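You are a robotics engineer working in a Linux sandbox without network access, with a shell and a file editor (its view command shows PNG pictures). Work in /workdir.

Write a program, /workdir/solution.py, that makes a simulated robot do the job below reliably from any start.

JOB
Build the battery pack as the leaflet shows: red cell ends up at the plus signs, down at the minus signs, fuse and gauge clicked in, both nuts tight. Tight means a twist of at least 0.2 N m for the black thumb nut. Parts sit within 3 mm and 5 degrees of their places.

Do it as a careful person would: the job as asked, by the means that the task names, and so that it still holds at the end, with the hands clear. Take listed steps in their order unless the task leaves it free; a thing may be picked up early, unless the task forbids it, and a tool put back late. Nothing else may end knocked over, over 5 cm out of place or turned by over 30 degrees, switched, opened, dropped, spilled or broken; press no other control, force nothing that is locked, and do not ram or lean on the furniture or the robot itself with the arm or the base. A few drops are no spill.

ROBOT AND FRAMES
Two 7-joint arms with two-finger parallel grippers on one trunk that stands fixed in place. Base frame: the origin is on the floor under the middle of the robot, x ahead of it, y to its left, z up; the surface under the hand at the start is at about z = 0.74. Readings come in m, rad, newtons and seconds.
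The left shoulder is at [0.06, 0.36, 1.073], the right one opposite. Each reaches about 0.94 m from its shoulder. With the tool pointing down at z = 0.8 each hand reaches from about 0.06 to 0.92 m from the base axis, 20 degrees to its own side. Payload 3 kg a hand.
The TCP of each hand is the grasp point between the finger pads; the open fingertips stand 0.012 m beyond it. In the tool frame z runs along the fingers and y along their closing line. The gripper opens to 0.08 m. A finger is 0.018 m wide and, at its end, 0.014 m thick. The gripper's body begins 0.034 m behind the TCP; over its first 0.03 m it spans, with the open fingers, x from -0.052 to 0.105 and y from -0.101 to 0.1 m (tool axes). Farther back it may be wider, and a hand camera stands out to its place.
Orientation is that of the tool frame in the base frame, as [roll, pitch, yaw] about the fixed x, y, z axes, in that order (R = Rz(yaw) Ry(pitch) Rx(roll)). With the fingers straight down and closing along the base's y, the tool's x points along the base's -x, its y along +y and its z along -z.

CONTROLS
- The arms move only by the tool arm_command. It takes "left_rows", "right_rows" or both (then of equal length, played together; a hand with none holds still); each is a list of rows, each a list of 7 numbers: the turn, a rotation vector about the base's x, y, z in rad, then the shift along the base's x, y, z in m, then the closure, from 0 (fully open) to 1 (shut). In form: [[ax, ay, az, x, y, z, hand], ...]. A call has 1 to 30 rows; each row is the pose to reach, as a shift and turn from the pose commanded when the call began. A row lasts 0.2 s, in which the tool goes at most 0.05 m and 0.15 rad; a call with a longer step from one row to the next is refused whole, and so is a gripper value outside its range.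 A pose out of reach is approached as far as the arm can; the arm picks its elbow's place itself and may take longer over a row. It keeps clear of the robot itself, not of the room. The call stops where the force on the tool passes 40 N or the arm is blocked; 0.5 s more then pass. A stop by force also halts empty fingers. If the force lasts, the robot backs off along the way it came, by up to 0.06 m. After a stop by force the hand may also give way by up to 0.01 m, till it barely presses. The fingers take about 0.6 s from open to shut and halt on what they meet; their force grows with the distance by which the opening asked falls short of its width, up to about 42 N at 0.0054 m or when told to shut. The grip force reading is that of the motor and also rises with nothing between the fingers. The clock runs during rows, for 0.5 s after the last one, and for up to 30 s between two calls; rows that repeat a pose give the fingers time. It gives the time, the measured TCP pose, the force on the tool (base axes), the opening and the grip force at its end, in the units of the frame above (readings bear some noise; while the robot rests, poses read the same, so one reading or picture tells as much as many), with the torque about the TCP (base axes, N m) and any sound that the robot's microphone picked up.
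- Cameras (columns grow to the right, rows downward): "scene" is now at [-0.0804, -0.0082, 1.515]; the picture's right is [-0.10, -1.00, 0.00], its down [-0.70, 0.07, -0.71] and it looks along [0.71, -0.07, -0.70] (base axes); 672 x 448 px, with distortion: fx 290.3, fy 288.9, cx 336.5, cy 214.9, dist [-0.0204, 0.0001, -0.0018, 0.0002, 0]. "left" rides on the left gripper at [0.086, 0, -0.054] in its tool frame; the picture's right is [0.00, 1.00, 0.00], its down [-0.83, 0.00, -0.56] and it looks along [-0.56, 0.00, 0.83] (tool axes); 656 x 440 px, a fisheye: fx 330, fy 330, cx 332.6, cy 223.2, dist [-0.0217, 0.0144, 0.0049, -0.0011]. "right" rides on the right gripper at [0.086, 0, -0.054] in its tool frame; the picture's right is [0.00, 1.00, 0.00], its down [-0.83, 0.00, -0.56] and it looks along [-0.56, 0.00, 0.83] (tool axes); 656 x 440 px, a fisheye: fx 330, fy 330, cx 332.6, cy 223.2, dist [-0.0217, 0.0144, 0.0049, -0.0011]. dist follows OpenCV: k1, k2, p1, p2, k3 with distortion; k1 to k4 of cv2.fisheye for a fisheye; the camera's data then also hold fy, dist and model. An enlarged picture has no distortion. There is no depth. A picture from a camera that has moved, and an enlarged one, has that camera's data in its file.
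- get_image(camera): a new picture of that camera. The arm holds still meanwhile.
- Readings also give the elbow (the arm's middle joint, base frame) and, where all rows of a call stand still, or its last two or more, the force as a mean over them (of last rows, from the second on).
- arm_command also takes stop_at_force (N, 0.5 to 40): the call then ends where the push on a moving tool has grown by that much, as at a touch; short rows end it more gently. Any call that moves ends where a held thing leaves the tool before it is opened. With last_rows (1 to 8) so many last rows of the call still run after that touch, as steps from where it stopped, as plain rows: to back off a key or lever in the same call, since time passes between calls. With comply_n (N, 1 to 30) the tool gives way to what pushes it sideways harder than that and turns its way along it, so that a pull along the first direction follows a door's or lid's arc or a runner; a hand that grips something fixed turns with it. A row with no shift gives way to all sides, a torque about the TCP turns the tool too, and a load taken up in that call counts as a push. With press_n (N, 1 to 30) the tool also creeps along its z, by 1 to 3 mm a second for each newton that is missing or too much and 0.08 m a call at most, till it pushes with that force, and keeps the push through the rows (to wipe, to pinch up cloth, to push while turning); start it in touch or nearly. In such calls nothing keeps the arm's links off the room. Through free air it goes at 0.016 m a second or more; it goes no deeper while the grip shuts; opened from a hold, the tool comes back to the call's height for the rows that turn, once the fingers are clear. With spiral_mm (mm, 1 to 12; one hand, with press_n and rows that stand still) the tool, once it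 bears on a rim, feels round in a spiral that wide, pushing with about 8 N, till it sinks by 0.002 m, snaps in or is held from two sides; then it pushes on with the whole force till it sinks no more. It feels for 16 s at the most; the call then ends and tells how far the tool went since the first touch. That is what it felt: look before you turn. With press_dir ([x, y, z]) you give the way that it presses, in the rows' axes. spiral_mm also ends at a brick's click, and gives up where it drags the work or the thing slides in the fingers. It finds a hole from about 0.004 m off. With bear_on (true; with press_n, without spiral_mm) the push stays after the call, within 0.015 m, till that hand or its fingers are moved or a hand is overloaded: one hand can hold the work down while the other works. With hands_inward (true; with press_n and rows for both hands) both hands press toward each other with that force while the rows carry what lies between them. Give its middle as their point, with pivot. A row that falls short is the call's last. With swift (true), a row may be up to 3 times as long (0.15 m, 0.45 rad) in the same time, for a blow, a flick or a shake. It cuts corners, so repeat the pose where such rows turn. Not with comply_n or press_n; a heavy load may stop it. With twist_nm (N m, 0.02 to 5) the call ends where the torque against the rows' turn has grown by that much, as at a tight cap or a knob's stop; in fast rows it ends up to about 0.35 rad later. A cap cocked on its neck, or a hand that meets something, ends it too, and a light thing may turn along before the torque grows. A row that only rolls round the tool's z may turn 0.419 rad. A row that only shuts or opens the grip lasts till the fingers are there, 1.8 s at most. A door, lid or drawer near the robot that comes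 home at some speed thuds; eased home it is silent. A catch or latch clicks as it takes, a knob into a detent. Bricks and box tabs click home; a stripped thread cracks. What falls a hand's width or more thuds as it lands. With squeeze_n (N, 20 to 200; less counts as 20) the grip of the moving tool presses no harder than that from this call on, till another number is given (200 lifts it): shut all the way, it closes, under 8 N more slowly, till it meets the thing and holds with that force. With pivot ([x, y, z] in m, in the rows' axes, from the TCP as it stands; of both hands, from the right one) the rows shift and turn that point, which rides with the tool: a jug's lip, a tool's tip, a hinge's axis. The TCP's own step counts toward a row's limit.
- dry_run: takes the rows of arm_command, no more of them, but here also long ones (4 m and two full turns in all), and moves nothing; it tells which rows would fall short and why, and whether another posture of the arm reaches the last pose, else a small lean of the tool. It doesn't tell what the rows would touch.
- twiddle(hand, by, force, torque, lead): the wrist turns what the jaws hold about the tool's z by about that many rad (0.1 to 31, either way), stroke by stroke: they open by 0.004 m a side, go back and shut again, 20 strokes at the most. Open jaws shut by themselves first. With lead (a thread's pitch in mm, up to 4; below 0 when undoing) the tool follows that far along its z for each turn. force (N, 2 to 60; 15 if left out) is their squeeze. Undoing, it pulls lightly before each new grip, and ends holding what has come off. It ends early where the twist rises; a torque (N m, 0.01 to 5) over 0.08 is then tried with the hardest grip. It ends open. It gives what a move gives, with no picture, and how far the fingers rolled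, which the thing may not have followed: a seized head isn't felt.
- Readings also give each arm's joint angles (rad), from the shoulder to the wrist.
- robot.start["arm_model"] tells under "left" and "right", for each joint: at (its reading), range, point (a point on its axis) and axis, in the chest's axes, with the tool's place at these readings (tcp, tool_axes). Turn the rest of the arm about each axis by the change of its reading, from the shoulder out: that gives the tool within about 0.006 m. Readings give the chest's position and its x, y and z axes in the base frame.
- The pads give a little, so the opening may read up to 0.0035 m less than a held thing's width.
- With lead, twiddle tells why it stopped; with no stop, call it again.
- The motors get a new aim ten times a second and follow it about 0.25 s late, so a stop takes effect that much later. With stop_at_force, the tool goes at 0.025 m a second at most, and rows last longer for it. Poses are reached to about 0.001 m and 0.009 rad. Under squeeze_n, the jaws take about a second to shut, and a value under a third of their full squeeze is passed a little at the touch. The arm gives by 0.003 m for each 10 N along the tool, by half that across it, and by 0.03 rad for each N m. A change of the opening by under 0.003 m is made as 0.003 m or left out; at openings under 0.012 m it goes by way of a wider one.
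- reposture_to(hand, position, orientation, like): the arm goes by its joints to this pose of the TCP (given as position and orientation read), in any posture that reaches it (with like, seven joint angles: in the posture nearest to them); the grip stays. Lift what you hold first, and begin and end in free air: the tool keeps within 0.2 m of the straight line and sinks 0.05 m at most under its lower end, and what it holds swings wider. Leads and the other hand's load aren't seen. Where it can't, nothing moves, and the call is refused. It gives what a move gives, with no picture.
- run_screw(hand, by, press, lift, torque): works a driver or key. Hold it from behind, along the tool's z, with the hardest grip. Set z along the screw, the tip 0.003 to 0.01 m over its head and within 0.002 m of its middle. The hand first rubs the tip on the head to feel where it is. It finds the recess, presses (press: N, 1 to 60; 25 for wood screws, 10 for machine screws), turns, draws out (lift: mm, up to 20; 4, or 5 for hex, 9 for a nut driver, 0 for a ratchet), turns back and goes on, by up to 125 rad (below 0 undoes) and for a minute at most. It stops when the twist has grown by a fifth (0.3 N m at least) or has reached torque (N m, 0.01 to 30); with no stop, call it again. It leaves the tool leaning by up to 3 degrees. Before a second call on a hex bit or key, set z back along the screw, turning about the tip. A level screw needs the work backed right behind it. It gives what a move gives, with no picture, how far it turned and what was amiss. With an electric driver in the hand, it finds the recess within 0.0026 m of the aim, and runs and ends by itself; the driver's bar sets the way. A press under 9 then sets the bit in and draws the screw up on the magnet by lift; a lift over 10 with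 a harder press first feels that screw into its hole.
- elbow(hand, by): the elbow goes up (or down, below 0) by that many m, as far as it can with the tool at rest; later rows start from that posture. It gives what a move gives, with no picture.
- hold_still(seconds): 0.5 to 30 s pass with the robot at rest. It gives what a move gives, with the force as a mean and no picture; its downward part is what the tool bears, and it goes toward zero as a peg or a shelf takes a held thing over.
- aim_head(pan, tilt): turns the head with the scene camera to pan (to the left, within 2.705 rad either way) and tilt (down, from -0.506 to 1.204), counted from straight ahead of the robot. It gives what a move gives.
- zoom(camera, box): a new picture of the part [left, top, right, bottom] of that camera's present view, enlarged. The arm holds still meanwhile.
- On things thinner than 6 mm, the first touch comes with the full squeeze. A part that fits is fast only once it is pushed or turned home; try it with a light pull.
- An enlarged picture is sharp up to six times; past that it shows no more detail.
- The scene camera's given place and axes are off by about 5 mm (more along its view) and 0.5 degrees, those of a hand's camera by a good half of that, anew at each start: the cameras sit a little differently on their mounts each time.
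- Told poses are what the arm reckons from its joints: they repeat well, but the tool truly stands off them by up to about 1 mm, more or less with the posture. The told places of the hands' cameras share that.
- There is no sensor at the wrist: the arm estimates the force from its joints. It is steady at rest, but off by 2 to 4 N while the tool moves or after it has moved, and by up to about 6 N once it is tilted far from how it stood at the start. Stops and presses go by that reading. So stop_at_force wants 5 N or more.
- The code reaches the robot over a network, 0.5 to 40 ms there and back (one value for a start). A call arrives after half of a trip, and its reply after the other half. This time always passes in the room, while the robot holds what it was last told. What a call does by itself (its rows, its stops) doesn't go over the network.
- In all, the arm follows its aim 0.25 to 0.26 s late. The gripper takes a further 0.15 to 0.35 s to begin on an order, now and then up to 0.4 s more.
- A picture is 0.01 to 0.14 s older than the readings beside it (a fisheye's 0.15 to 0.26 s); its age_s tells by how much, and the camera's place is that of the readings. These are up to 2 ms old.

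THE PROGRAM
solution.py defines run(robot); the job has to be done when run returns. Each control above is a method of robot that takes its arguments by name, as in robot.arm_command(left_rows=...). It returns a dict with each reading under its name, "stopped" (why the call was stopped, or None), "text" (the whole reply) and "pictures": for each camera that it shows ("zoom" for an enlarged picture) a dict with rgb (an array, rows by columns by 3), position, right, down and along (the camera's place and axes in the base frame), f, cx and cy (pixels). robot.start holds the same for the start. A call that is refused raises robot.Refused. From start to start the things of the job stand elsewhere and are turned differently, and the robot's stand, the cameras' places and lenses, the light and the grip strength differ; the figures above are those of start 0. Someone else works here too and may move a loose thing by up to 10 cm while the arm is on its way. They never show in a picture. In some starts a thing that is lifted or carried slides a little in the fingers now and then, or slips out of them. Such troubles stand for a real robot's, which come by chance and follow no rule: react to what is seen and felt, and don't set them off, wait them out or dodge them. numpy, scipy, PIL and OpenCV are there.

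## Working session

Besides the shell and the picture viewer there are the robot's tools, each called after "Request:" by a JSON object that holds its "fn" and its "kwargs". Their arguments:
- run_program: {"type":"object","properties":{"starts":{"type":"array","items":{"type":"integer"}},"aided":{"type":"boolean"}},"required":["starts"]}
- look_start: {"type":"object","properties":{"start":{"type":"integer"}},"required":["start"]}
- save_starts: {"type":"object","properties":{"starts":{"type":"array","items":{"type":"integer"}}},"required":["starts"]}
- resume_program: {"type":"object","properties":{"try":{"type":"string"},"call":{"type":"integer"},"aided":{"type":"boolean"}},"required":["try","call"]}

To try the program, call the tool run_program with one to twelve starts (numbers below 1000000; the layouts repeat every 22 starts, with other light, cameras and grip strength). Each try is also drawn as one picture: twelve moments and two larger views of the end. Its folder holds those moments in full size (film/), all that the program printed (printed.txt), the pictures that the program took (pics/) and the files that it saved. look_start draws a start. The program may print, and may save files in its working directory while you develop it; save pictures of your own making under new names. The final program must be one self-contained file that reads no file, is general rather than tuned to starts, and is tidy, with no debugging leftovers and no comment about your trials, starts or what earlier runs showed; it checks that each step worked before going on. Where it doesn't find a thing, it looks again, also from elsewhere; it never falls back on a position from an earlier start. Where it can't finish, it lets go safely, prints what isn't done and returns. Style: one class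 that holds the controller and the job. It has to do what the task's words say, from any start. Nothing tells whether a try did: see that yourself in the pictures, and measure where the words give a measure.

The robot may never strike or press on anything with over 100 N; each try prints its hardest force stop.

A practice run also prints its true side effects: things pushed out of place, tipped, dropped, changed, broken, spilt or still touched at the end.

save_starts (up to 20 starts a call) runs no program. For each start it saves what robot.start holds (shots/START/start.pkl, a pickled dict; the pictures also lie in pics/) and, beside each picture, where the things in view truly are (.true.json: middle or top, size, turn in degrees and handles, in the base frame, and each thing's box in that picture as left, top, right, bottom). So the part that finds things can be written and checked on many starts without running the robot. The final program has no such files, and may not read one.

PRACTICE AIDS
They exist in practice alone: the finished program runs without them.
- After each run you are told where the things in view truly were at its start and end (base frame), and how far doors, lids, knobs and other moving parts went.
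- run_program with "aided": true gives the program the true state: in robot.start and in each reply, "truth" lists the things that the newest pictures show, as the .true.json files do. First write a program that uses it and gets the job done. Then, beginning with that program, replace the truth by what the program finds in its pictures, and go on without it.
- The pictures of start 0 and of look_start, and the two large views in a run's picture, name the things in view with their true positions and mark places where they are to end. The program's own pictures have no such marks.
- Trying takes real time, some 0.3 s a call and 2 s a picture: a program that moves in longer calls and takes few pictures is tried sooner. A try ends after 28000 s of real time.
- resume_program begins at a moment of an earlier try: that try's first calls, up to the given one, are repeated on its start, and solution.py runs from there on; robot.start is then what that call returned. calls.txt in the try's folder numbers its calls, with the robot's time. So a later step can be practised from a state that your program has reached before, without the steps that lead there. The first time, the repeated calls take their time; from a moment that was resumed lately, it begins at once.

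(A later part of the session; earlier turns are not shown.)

View /workdir/v/a.png

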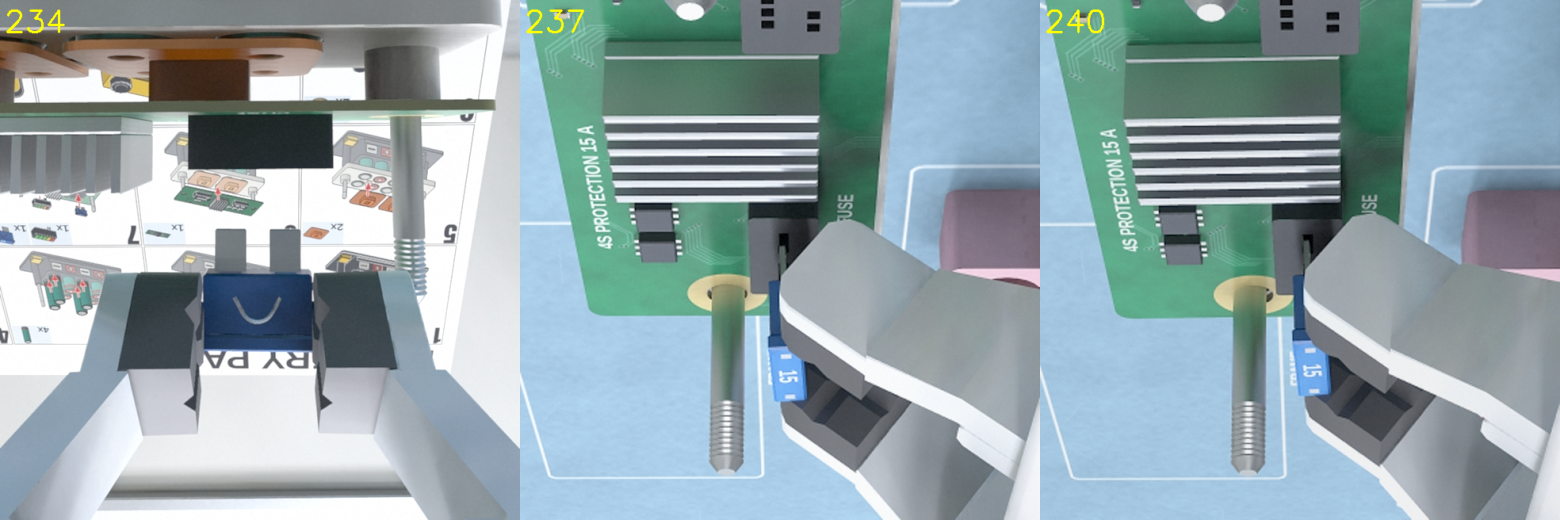

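```bash
cd /workdir && ls && wc -l src/*.py
```

```text
bak
build.py
d1.py
d2.py
d3.py
dev_tail.py
dimfit.py
dims.py
e1.py
e2.py
e3.py
ed.py
ex.py
g1.py
lg.py
lo.sh
m1.py
m2.py
m3.py
m4.py
mont.py
o1.py
o2.py
o3.py
o4.py
o5.py
o6.py
o7.py
o8.py
off.py
p1.py
p2.py
p3.py
p4.py
p5.py
pics
q1.py
q2.py
q3.py
runs
shots
solution.py
src
start0
surveys.pkl
t1.py
t2.py
t3.py
t4.py
tr.py
tri.py
v
vf.py
vp.py
  174 src/a_head.py
  151 src/b_shapes.py
  293 src/c_robot.py
  154 src/d_vision.py
  240 src/e_survey.py
   79 src/f_plan.py
  152 src/g_handle.py
   74 src/i_job.py
 1317 total
```

```bash
cd /workdir && cat src/a_head.py src/b_shapes.py
```

```text
"""Builds the battery pack of the leaflet with two arms, guided by shape models of its parts."""

from itertools import product

import cv2
import numpy as np
from scipy import ndimage
from scipy.optimize import least_squares
from scipy.spatial import ConvexHull
from scipy.spatial.transform import Rotation

MM = 1e-3
DEG = np.pi / 180
X, Y, Z = np.eye(3)
DOWN = np.diag([-1.0, 1.0, -1.0])

# An edge is sought where one of these mixes of log(R, G, B) falls from its inside to its outside.
ANY, DARK, LIGHT, GREEN, YELLOW, WARM, BLUE, TEAL, RED = range(9)
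MIXES = np.array([[0, 0, 0], [-.33, -.33, -.33], [.33, .33, .33], [-.6, 1, -.4], [.5, .5, -1],
                  [1, 0, -1], [-1, 0, 1], [-1, 1, 0], [1, -1, 0]], np.float32)


def turn(vector):
    return Rotation.from_rotvec(vector).as_matrix()


def turn_of(matrix):
    return Rotation.from_matrix(matrix[..., :3, :3]).as_rotvec()


def pose(position=(0, 0, 0), axes=np.eye(3)):
    """One frame, or many if several positions or axes are given."""
    result = np.zeros(np.broadcast_shapes(np.shape(position)[:-1], np.shape(axes)[:-2]) + (4, 4))
    result[..., :3, :3], result[..., :3, 3], result[..., 3, 3] = axes, position, 1
    return result


def spun(degrees):
    """Frames turned about z."""
    return pose(axes=turn(np.multiply.outer(np.multiply(degrees, DEG), Z)))


def inverse(frame):
    return pose(-frame[:3, :3].T @ frame[:3, 3], frame[:3, :3].T)


def carry(frame, points):
    if frame.ndim == 2:
        return points @ frame[:3, :3].T + frame[:3, 3]
    return points @ frame[:, :3, :3].transpose(0, 2, 1) + frame[:, None, :3, 3]


def shifted(frame, shift):
    return pose(frame[..., :3, 3] + shift, frame[..., :3, :3])


def nudged(frame, change, about=None):
    """The frame shifted by change[:3] and turned by change[3:], at its own origin or in the frame about."""
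    about = pose(frame[:3, 3]) if about is None else about
    return about @ pose(change[:3], turn(change[3:])) @ inverse(about) @ frame


def spreads(values):
    """Shifts in mm and turns in degrees, three of each by turns, in m and rad."""
    return np.multiply(values, np.resize(np.repeat([MM, DEG], 3), len(values)))


def unit(vectors):
    return vectors / (np.linalg.norm(vectors, axis=-1, keepdims=True) + 1e-12)


def oblong(length, width, z, at=(0, 0), radius=0.0):
    """A level rectangle with round corners, counterclockwise, in mm."""
    points = []
    for quarter, corner in enumerate([(1, 1), (-1, 1), (-1, -1), (1, -1)]):
        middle = np.add(at, np.multiply(corner, (length / 2 - radius, width / 2 - radius)))
        for angle in (quarter + np.linspace(0, 1, 4 if radius else 1)) * np.pi / 2:
            points.append([*(middle + radius * np.array([np.cos(angle), np.sin(angle)])), z])
    return np.array(points)


def circle(diameter, z, at=(0, 0), sides=32):
    angle = np.arange(sides) * 2 * np.pi / sides
    return np.stack([at[0] + diameter / 2 * np.cos(angle), at[1] + diameter / 2 * np.sin(angle),
                     np.full(sides, z)], 1)


def block(length, width, low, high, at=(0, 0), radius=0.0, bevel=0.0):
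    inner = (length - 2 * bevel, width - 2 * bevel)
    rings = [oblong(*inner, z, at, radius) for z in (low, high)]
    if bevel:
        rings += [oblong(*size, z, at) for z in (low + bevel, high - bevel)
                  for size in ((length, inner[1]), (inner[0], width))]
    return np.vstack(rings)


def rod(diameter, low, high, at=(0, 0), sides=32):
    return np.vstack([circle(diameter, z, at, sides) for z in (low, high)])


def upright(loop, y):
    """A level loop stood up on the wall at y, facing away from the origin."""
    stood = np.stack([loop[:, 0], np.full(len(loop), y), loop[:, 1]], 1)
    return stood if y < 0 else stood[::-1]


def girth(points):
    return np.median(np.ptp(points, axis=0)) * MM


def shape(solids, marks=(), bands=(), spacing=2.0):
    """A model from convex solids (corners, outline mix, crease mix), flat marks (loop, mix)
    and the edges of bands round its z axis (loop, the way out of the band, mix)."""
    planes, corners, lines = [], [], []
    for points, rim, crease in solids:
        hull = ConvexHull(points)
        planes.append(np.unique(hull.equations.round(6), axis=0) * [1, 1, 1, MM])
        corners.append(points[hull.vertices] * MM)
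        for face, neighbours in enumerate(hull.neighbors):
            for skipped, other in enumerate(neighbours):
                one, two = hull.equations[face, :3], hull.equations[other, :3]
                if other > face and one @ two < 0.9999 and rim is not None:
                    start, end = points[np.delete(hull.simplices[face], skipped)]
                    sharp = crease is not None and one @ two < 0.5
                    lines.append((start, end, one, two, one + two, rim, crease if sharp else -1, girth(points)))
    for loop, mix in marks:
        following = np.roll(loop, -1, axis=0)
        normal = unit(np.cross(loop, following).sum(0))
        lines += [(start, end, normal, normal, np.cross(end - start, normal), -1, mix, girth(loop))
                  for start, end in zip(loop, following)]
    for loop, out, mix in bands:
        for start, end in zip(loop, np.roll(loop, -1, axis=0)):
            normal = unit((start + end) * [1, 1, 0])
            lines.append((start, end, normal, normal, out, -1, mix, girth(loop)))
    samples = []
    for start, end, *rest in lines:
        length = np.linalg.norm(end - start)
        count = max(1, round(length / spacing))
        samples += [((start + (end - start) * (k + 0.5) / count) * MM, (end - start) / length, *rest,
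                     length / count / spacing) for k in range(count)]
    names = ("point", "tangent", "face1", "face2", "out", "rim", "crease", "girth", "weight")
    model = {name: np.array(column) for name, column in zip(names, zip(*samples))}
    return dict(model, planes=planes, corners=corners, extent=np.vstack(corners))


def skin(solids, spacing):
    """Points spread over the surfaces of convex solids (corners in m), their corners among them."""
    points = [np.vstack(solids)]
    for corners in solids:
        for a, b, c in corners[ConvexHull(corners).simplices]:
            count = int(2 * max(np.linalg.norm(side) for side in (b - a, c - a, c - b)) / spacing) + 1
            one, two = (share.ravel() / count for share in np.indices((count + 1, count + 1)))
            points.append((a + one[:, None] * (b - a) + two[:, None] * (c - a))[one + two <= 1.001])
    points = np.vstack(points)
    first = np.unique(np.floor(points / spacing), axis=0, return_index=True)[1]
    return points[np.union1d(first, np.arange(sum(map(len, solids))))]




def attitude(swing, yaw):
    """Tool axes: straight down with that yaw, then leant by the level rotation vector swing."""
    return turn(swing) @ turn(np.multiply.outer(yaw, Z)) @ DOWN


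def swing_and_yaw(tool):
    across = np.cross(-Z, tool[:3, 2])
    swing = unit(across) * np.arctan2(np.linalg.norm(across), -tool[2, 2])
    level = turn(-swing) @ tool[:3, :3] @ DOWN
    return swing, np.arctan2(level[1, 0], level[0, 0])


def wrapped(angle):
    return (angle + np.pi) % (2 * np.pi) - np.pi
# The kit, in mm. In each part's own frame x points right and y back as the leaflet shows it, z up.
POSTS = [(-62, 0), (62, 0)]
PEGS = [(-24, 0), (24, 0)]
PLUS_SLOTS = [(x, y) for x in (-36, 12) for y in (12, -12)]
MINUS_SLOTS = [(x, y) for x in (-12, 36) for y in (12, -12)]
FOAMS = [(x, y) for x in (-173, -227, -281, -335) for y in (-125, -63)]
FOAM_TOP = 22
FUSE_SOCKET, GAUGE_SOCKET, SOCKET_TOP = (-34, -10), (34, -11), 10.6
PINS = [(2.54 * k, 3) for k in range(-3, 4)] + [(-7.62, -3), (-5.08, -3)]
BLADES = [(-4.6, 0), (4.6, 0)]
MAT_TOP = 0.748
FLIPPED, ON_BACK, ON_FRONT = (pose(axes=turn(X * angle * DEG)) for angle in (180, -90, 90))
SEATS = dict(cell=38.4, frame=59.5, link=71, board=80.6, fuse=91.2, gauge=91.2, hood=73, nut=105)

PLAY = 8 * MM    # by how much the jaws open wider than what they take
HOP = 3.0        # the cost of setting a part down on the way, against those of grips and postures

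# The hand, in mm in the tool's frame; a finger as it stands when shut.
CAMERA_AXES = np.array([[0, 1, 0], [-0.83, 0, -0.56], [-0.56, 0, 0.83]])
FINGER = [np.vstack([oblong(13, 14, 12, (0, 7)), block(18, 14, -6, 9.5, (0, 7))]),
          np.vstack([oblong(18, 6, -6, (0, 11)), block(21, 15.5, -37, -27, (0, 18.75))])]
PALM = [np.vstack([oblong(34, 180, -35), oblong(42, 204, -46), oblong(64, 204, -103)]),
        block(20, 30, -78, -44, (-42, 0)), block(24, 22, -21, 1) @ CAMERA_AXES + [86, 0, -54],
        np.vstack([oblong(9, 10, -61, (85, 0)), oblong(9, 10, -84, (28, 0))]),
        rod(100, -160, -103, sides=12), rod(150, -260, -170, sides=12)]


def make_models():
    holder = shape(
        [(block(150, 64, 0, 6, radius=4), None, None), (block(104, 56, 6, 38, radius=5), DARK, ANY),
         (block(16, 15.6, 6, 15.5, (66, -20), bevel=1), YELLOW, None)]
        + [(rod(10.9, 6, 59, at, 24), DARK, ANY) for at in POSTS]
        + [(np.vstack([rod(5.8, 59, 115, at, 24), circle(3, 117, at, 24)]), ANY, None) for at in POSTS],
        [(circle(19, 38, at), DARK) for at in PLUS_SLOTS + MINUS_SLOTS]
        + [(upright(oblong(17.2, 17.3, 0, (x, 23.8), 2), -28), mix)
           for slots, mix in ((PLUS_SLOTS, RED), (MINUS_SLOTS, LIGHT)) for x, _ in slots[::2]])
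    mat = shape([(block(768, 329, -8, 0, (0, -25), 8), None, None)],
                [(oblong(762.7, 323.4, 0, (0, -25), 6), YELLOW), (oblong(757.8, 317.8, 0, (0, -25), 4), BLUE)],
                spacing=10)
    stands = shape([(block(31, 13, 0, 10, (168, -37)), WARM, None), (block(35, 15, 0, 10, (235, -37)), WARM, None)]
                   + [(block(6.3, 40, 0, 8, (x, -120)), WARM, None) for x in (191, 281)])
    foam = shape([(block(27.8, 27.8, 0, FOAM_TOP, radius=3), WARM, LIGHT)], [(circle(19.5, FOAM_TOP), DARK)],
                 spacing=1.5)
    cell = shape([(np.vstack([rod(18.4, -31.8, 31.3), rod(17, -32.5, 32)]), TEAL, None)],
                 [(circle(15.2, 32), RED), (circle(7.4, 32.05, sides=16), BLUE), (circle(14, -32.5)[::-1], RED)],
                 [(circle(18.41, 26), Z, RED), (circle(18.41, 21), -Z, RED)])
    frame = shape(
        [(block(144, 54, 0, 10, radius=4.7), ANY, LIGHT)] + [(rod(14, 10, 21, at, 24), ANY, None) for at in POSTS]
        + [(np.vstack([block(7, 7, 10, 17.5, at), oblong(4, 4, 20.2, at)]), ANY, None) for at in PEGS],
        [(circle(19.6, 10, at), ANY) for at in PLUS_SLOTS + MINUS_SLOTS]
        + [(circle(7, 21, at, 16), DARK) for at in POSTS])
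    link = shape([(block(43, 43, 0, 1.5, radius=6), WARM, None), (block(18, 18, 1.5, 9.5, radius=2), ANY, ANY)],
                 [(oblong(7.7, 7.7, 9.5), DARK)], spacing=1.5)
    board = shape(
        [(block(140, 50, 0, 1.6, radius=3), GREEN, None), (block(22, 30, 1.6, 14.6), ANY, None),
         (block(24, 11.1, 1.6, SOCKET_TOP, FUSE_SOCKET, 1), DARK, ANY),
         (block(28, 13, 1.6, SOCKET_TOP, GAUGE_SOCKET, 1), DARK, ANY)],
        [(circle(14.1, 1.6, at), WARM) for at in POSTS] + [(circle(6.9, 1.6, at, 16), BLUE) for at in POSTS]
        + [(oblong(5.9, 1.4, SOCKET_TOP, np.add(FUSE_SOCKET, at)), DARK) for at in BLADES]
        + [(oblong(1.4, 1.4, SOCKET_TOP, np.add(GAUGE_SOCKET, at)), DARK) for at in PINS])
    fuse = shape([(block(18.2, 4.4, 0, 10.1, bevel=0.5), BLUE, None), (block(19, 5.2, 9.7, 12.4, bevel=0.5), BLUE, None)]
                 + [(block(5.2, 0.7, -6.9, 0, at), ANY, None) for at in BLADES], spacing=0.8)
    gauge = shape([(block(28, 13, 0, 12.9, bevel=1), DARK, None)]
                  + [(block(0.8, 0.8, -6.9, 0, at), WARM, None) for at in PINS],
                  [(oblong(3.9, 8, 13.1, (5 * k - 10, 0)), mix)
                   for k, mix in enumerate((RED, WARM, GREEN, GREEN, GREEN))], spacing=1.2)
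    hood = shape([(block(148, 58, 0, 32, radius=4), YELLOW, ANY)],
                 [(circle(6.8, 32, at, 16), DARK) for at in POSTS]
                 + [(oblong(55.8, 29.8, 32, (-16, 0)), DARK), (oblong(29.6, 13.7, 32, (34, -11), 1.5), DARK)])
    lobes = circle(1, 0, sides=72) * np.resize(23.5 - 1.2 * np.cos(np.arange(6) * np.pi / 3), (72, 1)) + 16.5 * Z
    knob = carry(spun(15), np.vstack([rod(25.7, 5.5, 15, sides=12), circle(22, 16.4, sides=12)]))
    nut = shape([(knob, DARK, None), (rod(16, 0, 5.5), None, None)], [(lobes, ANY)], spacing=1.3)
    lean = turn(X * 62 * DEG).T
    leaflet = shape([(np.vstack([oblong(420, 297, 0, (0, 148.5)) @ lean, oblong(420, 170, -2, (0, 86))]), LIGHT, None)],
                    [(oblong(133, 52.5, 0.1, (127.5, 45.8), 3) @ lean, YELLOW),
                     (oblong(50, 26.5, 0.1, (113, 44.8)) @ lean, DARK)], spacing=6)
    return dict(leaflet=leaflet, holder=holder, mat=mat, stands=stands, foam=foam, cell=cell, frame=frame, link=link, board=board,
                fuse=fuse, gauge=gauge, hood=hood, nut=nut)


def pinches(point, closing, width, leans, cost=0.0, up=Z, lifts=(0,), rolls=(0,), sides=(1, -1)):
    """Ways to hold a part, as (tool frame in the part's frame, width, cost).

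    The pads close along closing, centred over point, their lowest corners level with it or lifts higher."""
    result = []
    for lift, lean, roll, side in product(lifts, leans, rolls, sides):
        along = turn(side * closing * lean * DEG) @ -up
        axes = np.stack([np.cross(side * closing, along), side * closing, along], 1) @ turn(X * roll * DEG)
        pad = np.vstack([oblong(size, width + 4, z - 3) for size, z in ((13, 12), (18, 9.5))]) @ axes.T
        centre = point + up * (lift - (pad @ up).min()) - 3 * axes[:, 2]
        result.append((pose(centre * MM, axes), width * MM,
                       cost + 0.3 * lift + 0.4 * (lean / 30) ** 2 + (roll / 8) ** 2))
    return result


def snatches(corners, up, low, leans, rolls=(0,), arc=180):
    """Rough ways to hold these corners from any side, good enough to move a part to a better place."""
    result = []
    for angle in np.arange(0, arc, 15):
        closing = turn(up * angle * DEG) @ X
        across = np.cross(up, closing)
        reach = corners @ closing
        ends = [(corners[abs(reach - end) < 1.5] @ across).mean() for end in (reach.min(), reach.max())]
        point = closing * (reach.min() + reach.max()) / 2 + across * np.mean(ends) + up * low
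        skew = min(abs(ends[0] - ends[1]) / np.ptp(reach), 1)
        result += pinches(point, closing, np.ptp(reach), leans, 3 * skew, up, rolls=rolls)
    return result


def make_kinds(models):
    """For each kind of part: how many there are, its symmetry, the ways it rests, its colours and its grips."""
    leans = (0, 7, -7, 14, -14, 22, -22, 30, -30, 38, -38, 46, -46)
    steep = (0, 15, -15, 30, -30, 40, -40, 45, -45, 50, -50)
    level, dark = [pose()], (0, -0.5, -0.5)
    return dict(
        hood=dict(
            count=1, turns=1, rests=level, colours=[((0.5, 0.5, -1), 0.8, 0.4)],
            firm=[grip for x in (0, 20, -20, 38, -38, 55, -55) for grip in pinches((x, 0, 18), Y, 58, leans, abs(x) / 50)]),
        board=dict(
            count=1, turns=1, rests=level, colours=[((-0.6, 1, -0.4), 0.14, 0.25)],
            firm=pinches((0, 0, 3.5), Y, 30, leans) + pinches((0, 6, 5), X, 22, leans, 2)
            + [grip for x in (30, -30, 50, -50) for grip in pinches((x, 0, -3), Y, 50, leans, 2 + abs(x) / 50)]),
        frame=dict(
            count=1, turns=2, rests=level, colours=[((1, 0, 0), 0.3, 0.35)],
            firm=[grip for x in (0, 20, 40, 58) for grip in pinches((x, 0, 2.5), Y, 54, leans, x / 50)]
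            + [grip for closing in (X, Y) for grip in pinches((24, 0, 11), closing, 7, leans, 3)]),
        cell=dict(
            count=8, turns=24, rests=[pose(), FLIPPED], stands=level, nests=[(32.5, pose()), (32.5, FLIPPED)],
            lifts=(13, 16, 20), colours=[((-1, 1, 0), 0.12, 0.1)],
            firm=[grip for up in (Z, -Z) for lean in leans
                  for grip in pinches(up * (21 - abs(lean) / 12), Y, 18.4, [lean], up=up, sides=[1])]),
        link=dict(
            count=2, turns=4, rests=level, colours=[((1, 0, -1), 0.6, 0.35)],
            firm=pinches((0, 0, 2.7), Y, 18, leans, lifts=(0, 2), sides=[1]),
            rough=snatches(models["link"]["corners"][1] / MM, Z, 2.5, range(-36, 37, 4), (0, 8, -8, 14, -14), 90)),
        fuse=dict(
            count=1, turns=2, rests=[ON_FRONT, ON_BACK], lifts=(2.5, 4), colours=[((-1, 0, 1), 0.25, 0.25)],
            firm=pinches(10 * Z - 1.7 * Y, X, 18.6, steep, up=Y),
            rough=snatches(models["fuse"]["extent"] / MM, Y, -1.7, leans)),
        nut=dict(
            count=2, turns=12, rests=level, lifts=(5,), colours=[(dark, 0.45, 0.5)],
            firm=pinches((0, 0, 4), Y, 25.2, leans, sides=[1])),
        gauge=dict(
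            count=1, turns=1, rests=[ON_FRONT], stands=[ON_FRONT, ON_BACK], nests=[(FOAM_TOP, pose())],
            colours=[(dark, 0.45, 0.45), ((0.7, 0.3, -1), 0.75, 0.03)],
            firm=[grip for up in (Y, -Y) for grip in pinches(13 * Z - 5 * up, X, 28, steep, up=up, lifts=(0, 2, 4))]
            + pinches((0, 0, 3), Y, 13, leans),
            rough=[grip for up in (Y, -Y) for low in (-5, -1)
                   for grip in snatches(models["gauge"]["extent"] / MM, up, low, leans[:9])]))
```

```bash
cd /workdir && cat src/c_robot.py
```

```text
class PackBuilder:
    """Finds the kit with the hand cameras, plans grips round what stands in the way, and builds the pack."""

    SIDES = {"left": 1, "right": -1}
    CORNER, CELLS = np.array([0.2, -0.95]), (1050, 1700)    # the relief's corner, and its cells of 1 mm

    def __init__(self, robot):
        self.robot, self.now = robot, robot.start
        self.models = make_models()
        self.kinds = make_kinds(self.models)
        self.finger = shape([(solid, ANY, None) for solid in FINGER])
        self.palm = shape([(solid, ANY, None) for solid in PALM[:1]], spacing=50)
        self.finger_skin = skin([solid * MM for solid in FINGER], 4.5 * MM)
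        self.palm_skin = np.vstack([skin([solid * MM for solid in PALM[:4]], 10 * MM),
                                    skin([solid * MM for solid in PALM[4:]], 25 * MM)])
        for kind, facts in self.kinds.items():
            self.prepare(kind, facts)
        self.aim = {hand: self.tool(hand) for hand in self.SIDES}
        self.closure = dict.fromkeys(self.SIDES, 0.0)
        self.lens = {hand: robot.start["pictures"][hand] for hand in self.SIDES}
        self.mount = {hand: inverse(self.tool(hand)) @ self.told_pose(self.lens[hand]) for hand in self.SIDES}
        self.skew = {hand: pose() for hand in self.SIDES}
        self.arrivals = dict.fromkeys(self.SIDES, 1)
        self.held = dict.fromkeys(self.SIDES)
        self.holder, self.scenery, self.parts, self.mat_colour = None, [], [], {}

    def prepare(self, kind, facts):
        """Keeps the grips in which the hand clears the part itself, and notes the part's measures."""
        model = self.models[kind]
        for name in facts.keys() & {"firm", "rough"}:
            frames, widths, costs = map(np.array, zip(*facts[name]))
            points = carry(frames, self.palm_skin[self.palm_skin[:, 2] > -0.06])
            clear = np.all([(points @ planes[:, :3].T + planes[:, 3]).max(2).min(1) > 3 * MM
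                            for planes in model["planes"][:2]], 0)
            facts[name] = dict(frames=frames[clear], widths=widths[clear], costs=costs[clear])
        facts["spins"] = spun(np.arange(facts["turns"]) * 360 / facts["turns"])
        facts["skin"] = skin([corners[::1 + len(corners) // 24] for corners in model["corners"]], 10 * MM)
        facts["middle"] = (model["extent"].min(0) + model["extent"].max(0)) / 2
        facts["radius"] = np.linalg.norm(model["extent"] - facts["middle"], axis=1).max()

    # ------------------------------------------------------------ the robot

    def call(self, control, **arguments):
        reply = getattr(self.robot, control)(**arguments)
        if "left_position" in reply:
            self.now = reply
        return reply

    def tool(self, hand):
        return pose(self.now[hand + "_position"], Rotation.from_euler("xyz", self.now[hand + "_orientation"]).as_matrix())

    def opening(self, hand):
        return self.now[hand + "_width"]

    def shoulder(self, hand):
        return np.array([0.06, 0.36 * self.SIDES[hand], 1.073])

    def rows(self, hand, poses):
        start = self.aim[hand]
        return [[*map(float, turn_of(goal[:3, :3] @ start[:3, :3].T)), *map(float, goal[:3, 3] - start[:3, 3]),
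                 self.closure[hand]] for goal in poses]

    def play(self, hand, poses, **options):
        """Takes the tool through these poses, one a row; returns why it was stopped, or None."""
        poses = list(poses)
        while poses:
            turned = np.linalg.norm(turn_of(np.array(poses[:30])[:, :3, :3] @ self.aim[hand][:3, :3].T), axis=1)
            count = max(1, np.argmax(np.append(turned > 2.8, True)))
            reply = self.call("arm_command", **{hand + "_rows": self.rows(hand, poses[:count])}, **options)
            self.aim[hand], poses = poses[count - 1], poses[count:]
            miss = inverse(self.aim[hand]) @ self.tool(hand)
            if reply["stopped"] or "press_n" in options or np.linalg.norm(miss[:3, 3]) > 4 * MM \
                    or np.linalg.norm(turn_of(miss)) > 0.04:
                self.aim[hand], self.arrivals[hand] = self.tool(hand), 0 if "press_n" in options else 2
            if reply["stopped"]:
                return reply["stopped"]
        return None

    def settle(self, hand):
        """In free air the readings scatter about the commanded pose, so their mean tells where that is."""
        self.arrivals[hand] += 1
        miss = inverse(self.aim[hand]) @ self.tool(hand)
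        share = 1 / self.arrivals[hand]
        self.aim[hand] = self.aim[hand] @ pose(share * miss[:3, 3], turn(share * turn_of(miss)))

    def straight(self, start, goal, step=0.04):
        """The poses of a straight move."""
        shift, angle = goal[:3, 3] - start[:3, 3], turn_of(goal[:3, :3] @ start[:3, :3].T)
        count = int(max(np.linalg.norm(shift) / step, np.linalg.norm(angle) / 0.13)) + 1
        shares = np.arange(1, count + 1)[:, None] / count
        return list(pose(start[:3, 3] + shares * shift, turn(shares * angle) @ start[:3, :3]))

    def glide(self, hand, goal, step=0.04, rest=0, **options):
        return self.play(hand, self.straight(self.aim[hand], goal, step) + [goal] * rest, **options)

    def set_jaws(self, hand, opening):
        self.closure[hand] = float(np.clip(1 - opening / 0.08, 0, 1))
        self.play(hand, [self.aim[hand]])

    @staticmethod
    def told_pose(picture):
        left, _, right = np.linalg.svd(np.array([picture["right"], picture["down"], picture["along"]]).T)
        return pose(picture["position"], left @ right)

    def eye(self, hand, tools):
        return tools @ self.mount[hand] @ self.skew[hand]

    def snap(self, hand, point, radius):
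        """An undistorted picture of what lies within radius of point."""
        lens, local = self.lens[hand], carry(inverse(self.eye(hand, self.tool(hand))), point)
        size = np.array(lens["rgb"].shape[1::-1], float)
        centre = [lens["cx"], lens["cy"]] + lens["f"] * unit(local[:2]) * np.arccos(unit(local)[2])
        half = np.clip(lens["f"] * np.arctan(radius / np.linalg.norm(local)), 45, size[1] / 2 - 1)
        centre = np.clip(centre, half, size - half)
        picture = self.call("zoom", camera=hand, box=[*map(float, centre - half), *map(float, centre + half)])
        return self.view_of(hand, picture["pictures"]["zoom"])

    def view_of(self, hand, picture):
        told, tool = self.told_pose(picture), self.tool(hand)
        fingers = [(self.finger, tool @ side @ pose(Y * self.opening(hand) / 2)) for side in spun([0, 180])]
        return dict(hand=hand, told=told, pose=told @ self.skew[hand], tool=tool, f=picture["f"],
                    centre=np.array([picture["cx"], picture["cy"]]), screens=fingers + [(self.palm, tool)],
                    log=np.log(picture["rgb"].astype(np.float32) + 12))

    # ------------------------------------------------------------ reach and clearance

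    def strain(self, hand, tools, margin=6 * MM):
        """How ill the arm takes each of these tool poses with its elbow up; infinite if it can't."""
        along = tools[:, :3, 2]
        flange = tools[:, :3, 3] - 0.207 * along - self.shoulder(hand)
        offset = 0 * along
        for _ in range(4):
            wrist = flange - 0.088 * offset
            span, outward = np.linalg.norm(wrist, axis=1), unit(wrist * [1, 1, 0])
            pitch = (np.arccos(np.clip((span ** 2 + 0.0476) / (0.7856 * span), -1, 1))
                     - np.arcsin(wrist[:, 2] / span) + 0.2116)
            forearm = outward * np.cos(pitch)[:, None] - np.outer(np.sin(pitch), Z)
            normal, hinge = np.cross(Z, outward), np.cross(forearm, along)
            bend = (hinge * normal).sum(1)
            hinge = unit(hinge * np.sign(bend)[:, None] + 0.15 * normal)
            offset = unit(np.cross(along, hinge))
        spare = 0.7194 - np.linalg.norm(flange - 0.088 * offset, axis=1)
        roll = np.arccos(np.clip((hinge * normal).sum(1), -1, 1))
        twist = np.arctan2(-(offset * tools[:, :3, 1]).sum(1), -(offset * tools[:, :3, 0]).sum(1))
        twist = wrapped(twist + self.SIDES[hand] * 45 * DEG)
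        cost = (np.maximum(0, (22 * MM - spare) / (16 * MM)) ** 2 + 0.5 * (roll / (60 * DEG)) ** 2
                + 0.3 * (twist / (150 * DEG)) ** 4)
        return np.where((spare > margin) & (bend > -0.3) & (roll < 70 * DEG) & (abs(twist) < 152 * DEG), cost, np.inf)

    def raise_relief(self, heights, model, place):
        """Raises the heights to the top of a model."""
        for corners in model["corners"]:
            corners = carry(place, corners)
            planes = np.unique(ConvexHull(corners).equations.round(5), axis=0)
            planes[:, 3] -= 0.5 * MM * np.linalg.norm(planes[:, :2], axis=1)
            low = np.clip((corners[:, :2].min(0) - self.CORNER) / MM - 1, 0, self.CELLS).astype(int)
            high = np.clip((corners[:, :2].max(0) - self.CORNER) / MM + 3, 0, self.CELLS).astype(int)
            x, y = (self.CORNER[k] + MM * np.arange(low[k], high[k]) for k in (0, 1))
            top, bottom = np.full((len(x), len(y)), np.inf), np.full((len(x), len(y)), -np.inf)
            for a, b, c, d in planes:
                level = -(a * x[:, None] + b * y + d) / (c if abs(c) > 1e-6 else 1e-6)
                top, bottom = (top, np.maximum(bottom, level)) if c < -1e-6 else (np.minimum(top, level), bottom)
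            patch = heights[low[0]:high[0], low[1]:high[1]]
            patch[:] = np.maximum(patch, np.where(top >= bottom, np.minimum(top, corners[:, 2].max()), 0))

    def relief(self, without=(), extra=()):
        """Maps of the height of all that stands on the table, widened by nothing, 1, 5 and 14 mm."""
        heights = self.ground.copy()
        for model, place in [(self.models[part["kind"]], part["place"]) for part in self.parts
                             if not any(part is other for other in without)] + list(extra):
            self.raise_relief(heights, model, place)
        return {reach: cv2.dilate(heights, cv2.getStructuringElement(cv2.MORPH_ELLIPSE, (2 * reach + 1,) * 2))
                for reach in (0, 1, 5, 14)}

    def height(self, heights, points):
        index = np.clip((points[..., :2] - self.CORNER) / MM + 0.5, 0, np.subtract(self.CELLS, 1)).astype(int)
        return heights[index[..., 0], index[..., 1]]

    def gap(self, heights, frames, points):
        """For each frame, the least height of these points in it over a map."""
        world = carry(frames, points)
        return (world[..., 2] - self.height(heights, world)).min(-1)

    def finger_points(self, openings):
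        one = self.finger_skin + np.multiply.outer(openings, Y / 2)[..., None, :]
        return np.concatenate([one, one * [1, -1, 1]], -2)

    def crowding(self, relief, tools, openings):
        """How near the hand comes to things at each of these poses; infinite if it touches them."""
        cost = np.zeros(len(tools))
        for chunk in np.array_split(np.arange(len(tools)), len(tools) // 500 + 1):
            for palm, reach, least, price in ((False, 1, 0.2, np.inf), (True, 5, 2, np.inf), (False, 5, 0, 0.7),
                                              (True, 14, 6, 0.5)):
                chunk = chunk[np.isfinite(cost[chunk])]
                points = self.palm_skin if palm else self.finger_points(openings[chunk])
                cost[chunk[self.gap(relief[reach], tools[chunk], points) < least * MM]] += price
        return cost

    # ------------------------------------------------------------ moving through the room

    def route(self, hand, goal, relief, opening, start=None):
        """Poses that lead up from the start, over all that is in the way and down to the goal; None if none do."""
        start = self.aim[hand] if start is None else start
        points = np.vstack([self.finger_points(opening), self.palm_skin])
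        if self.held[hand]:
            part, grip = self.held[hand]
            points = np.vstack([points, carry(inverse(grip), self.kinds[part["kind"]]["skin"])])
        swings, yaws = zip(*map(swing_and_yaw, (start, goal)))
        middles = [np.arctan2(*(end[:3, 3] - self.shoulder(hand))[1::-1]) - self.SIDES[hand] * 45 * DEG
                   for end in (start, goal)]
        yaws = [middle + wrapped(yaw - middle) for yaw, middle in zip(yaws, middles)]
        share = np.linspace(0, 1, 61)
        bump = np.minimum(1, 4 * np.minimum(share, 1 - share))
        near = np.linalg.norm(goal[:2, 3] - start[:2, 3]) < 0.05 and abs(yaws[1] - yaws[0]) < 0.5
        for pull, righting in ((0, 0), (0.04, 0), (0.09, 0), (0.09, 0.7), (0.16, 0), (0.16, 0.7), (0.25, 0.7)):
            places = start[:3, 3] + np.outer(share, goal[:3, 3] - start[:3, 3])
            places += (pull * bump)[:, None] * unit((self.shoulder(hand) - places) * [1, 0.5, 0])
            swing = (swings[0] + np.outer(share, swings[1] - swings[0])) * (1 - righting * bump)[:, None]
            path = pose(places, attitude(swing, yaws[0] + share * (yaws[1] - yaws[0])))
            lift = 10 * MM - self.gap(relief[14], path, points)
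            if not near:
                lift = np.maximum(lift, MAT_TOP + 0.075 - carry(path, points)[..., 2].min(1))
            path[:, 2, 3] = self.envelope(share, places[:, 2] + np.maximum(lift, 0))
            if path[:, 2, 3].max() < max(start[2, 3], goal[2, 3], 0.97) + 0.03 \
                    and np.isfinite(self.strain(hand, path[2:-2], 2 * MM)).all():
                steps = np.maximum(np.linalg.norm(np.diff(path[:, :3, 3], axis=0), axis=1) / 0.042, np.linalg.norm(
                    turn_of(path[1:, :3, :3] @ path[:-1, :3, :3].transpose(0, 2, 1)), axis=1) / 0.13)
                length = np.append(0, np.cumsum(steps + 1e-6))
                marks = np.interp(np.linspace(0, length[-1], int(length[-1]) + 2)[1:], length, np.arange(61))
                index = np.minimum(marks.astype(int), 59)
                over = [nudged(path[k], (mark - k) * np.append(path[k + 1, :3, 3] - path[k, :3, 3], turn_of(
                    path[k + 1, :3, :3] @ path[k, :3, :3].T))) for k, mark in zip(index, marks)]
                up = self.straight(start, path[0]) + [path[0]] if path[0, 2, 3] > start[2, 3] + MM else []
                down = [path[-1]] + self.straight(path[-1], goal) if path[-1, 2, 3] > goal[2, 3] + MM else []
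                return up + over + down
        return None

    @staticmethod
    def envelope(share, heights):
        """The lowest arch that lies over all the heights."""
        hull = ConvexHull(np.stack([np.append(share, [0, 1]), np.append(heights, [0, 0])], 1))
        index = np.sort(hull.vertices[hull.vertices < len(share)])
        return np.interp(share, share[index], heights[index])

    def home(self, hand):
        return pose((0.42, 0.42 * self.SIDES[hand], 1.03), DOWN)

    def travel(self, hand, goal, opening=None):
        """Moves a hand, and what it holds, to a pose in free air; the other hand gets out of the way first."""
        other = "left" if hand == "right" else "right"
        if np.linalg.norm(goal - self.home(hand)) > 1e-6 and np.linalg.norm(self.aim[other] - self.home(other)) > 0.05:
            self.travel(other, self.home(other))
        relief = self.relief([self.held[hand][0]] if self.held[hand] else [])
        widest = max(self.opening(hand), opening or 0)
        poses = self.route(hand, goal, relief, widest)
        if poses is None:
            legs = [self.route(hand, self.home(hand), relief, widest),
                    self.route(hand, goal, relief, widest, self.home(hand))]
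            if None in legs:
                raise RuntimeError(f"no way for the {hand} hand")
            poses = legs[0] + legs[1]
        if opening is not None:
            self.closure[hand] = float(np.clip(1 - opening / 0.08, 0, 1))
        stop = self.play(hand, poses + [goal] * 2)
        if stop:
            raise RuntimeError(f"the {hand} hand was stopped on its way: {stop}")
        if np.linalg.norm(self.tool(hand)[:3, 3] - goal[:3, 3]) > 12 * MM:
            raise RuntimeError(f"the {hand} hand fell short")
        self.settle(hand)

    def viewpoints(self, hand, point, distance, relief):
        """Tool poses from which the hand's camera looks at a point, with their costs."""
        yaw, pitch = (grid.ravel() for grid in np.meshgrid(np.arange(-180, 180, 15) * DEG,
                                                           np.arange(-24, 33, 8) * DEG))
        tools = pose(axes=turn(np.outer(yaw, Z)) @ turn(np.outer(-pitch, Y)) @ DOWN)
        eyes = self.eye(hand, tools)
        tools = shifted(tools, point - distance * unit(eyes[:, :3, 2] - 0.12 * eyes[:, :3, 1]) - eyes[:, :3, 3])
        cost = self.strain(hand, tools, 10 * MM)
        points = np.vstack([self.finger_points(0.08), self.palm_skin])
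        lowest = carry(tools, points)[..., 2].min(1)
        cost[(self.gap(relief[14], tools, points) < 15 * MM) | (lowest < MAT_TOP + 0.075)] = np.inf
        turned = np.linalg.norm(turn_of(tools[:, :3, :3] @ self.aim[hand][:3, :3].T), axis=1)
        return tools, cost + 0.15 * turned

    def look_from(self, hand, point, radius, distance, sight):
        """A picture of a point, seen as nearly along sight as the arm allows; None if it can't be seen."""
        tools, cost = self.viewpoints(hand, point, distance, self.relief())
        cost += 6 * np.linalg.norm(unit(point - self.eye(hand, tools)[:, :3, 3]) - unit(np.array(sight)), axis=1)
        if not np.isfinite(cost.min()):
            return None
        self.travel(hand, tools[cost.argmin()], 0.08)
        return self.snap(hand, point, radius)
```

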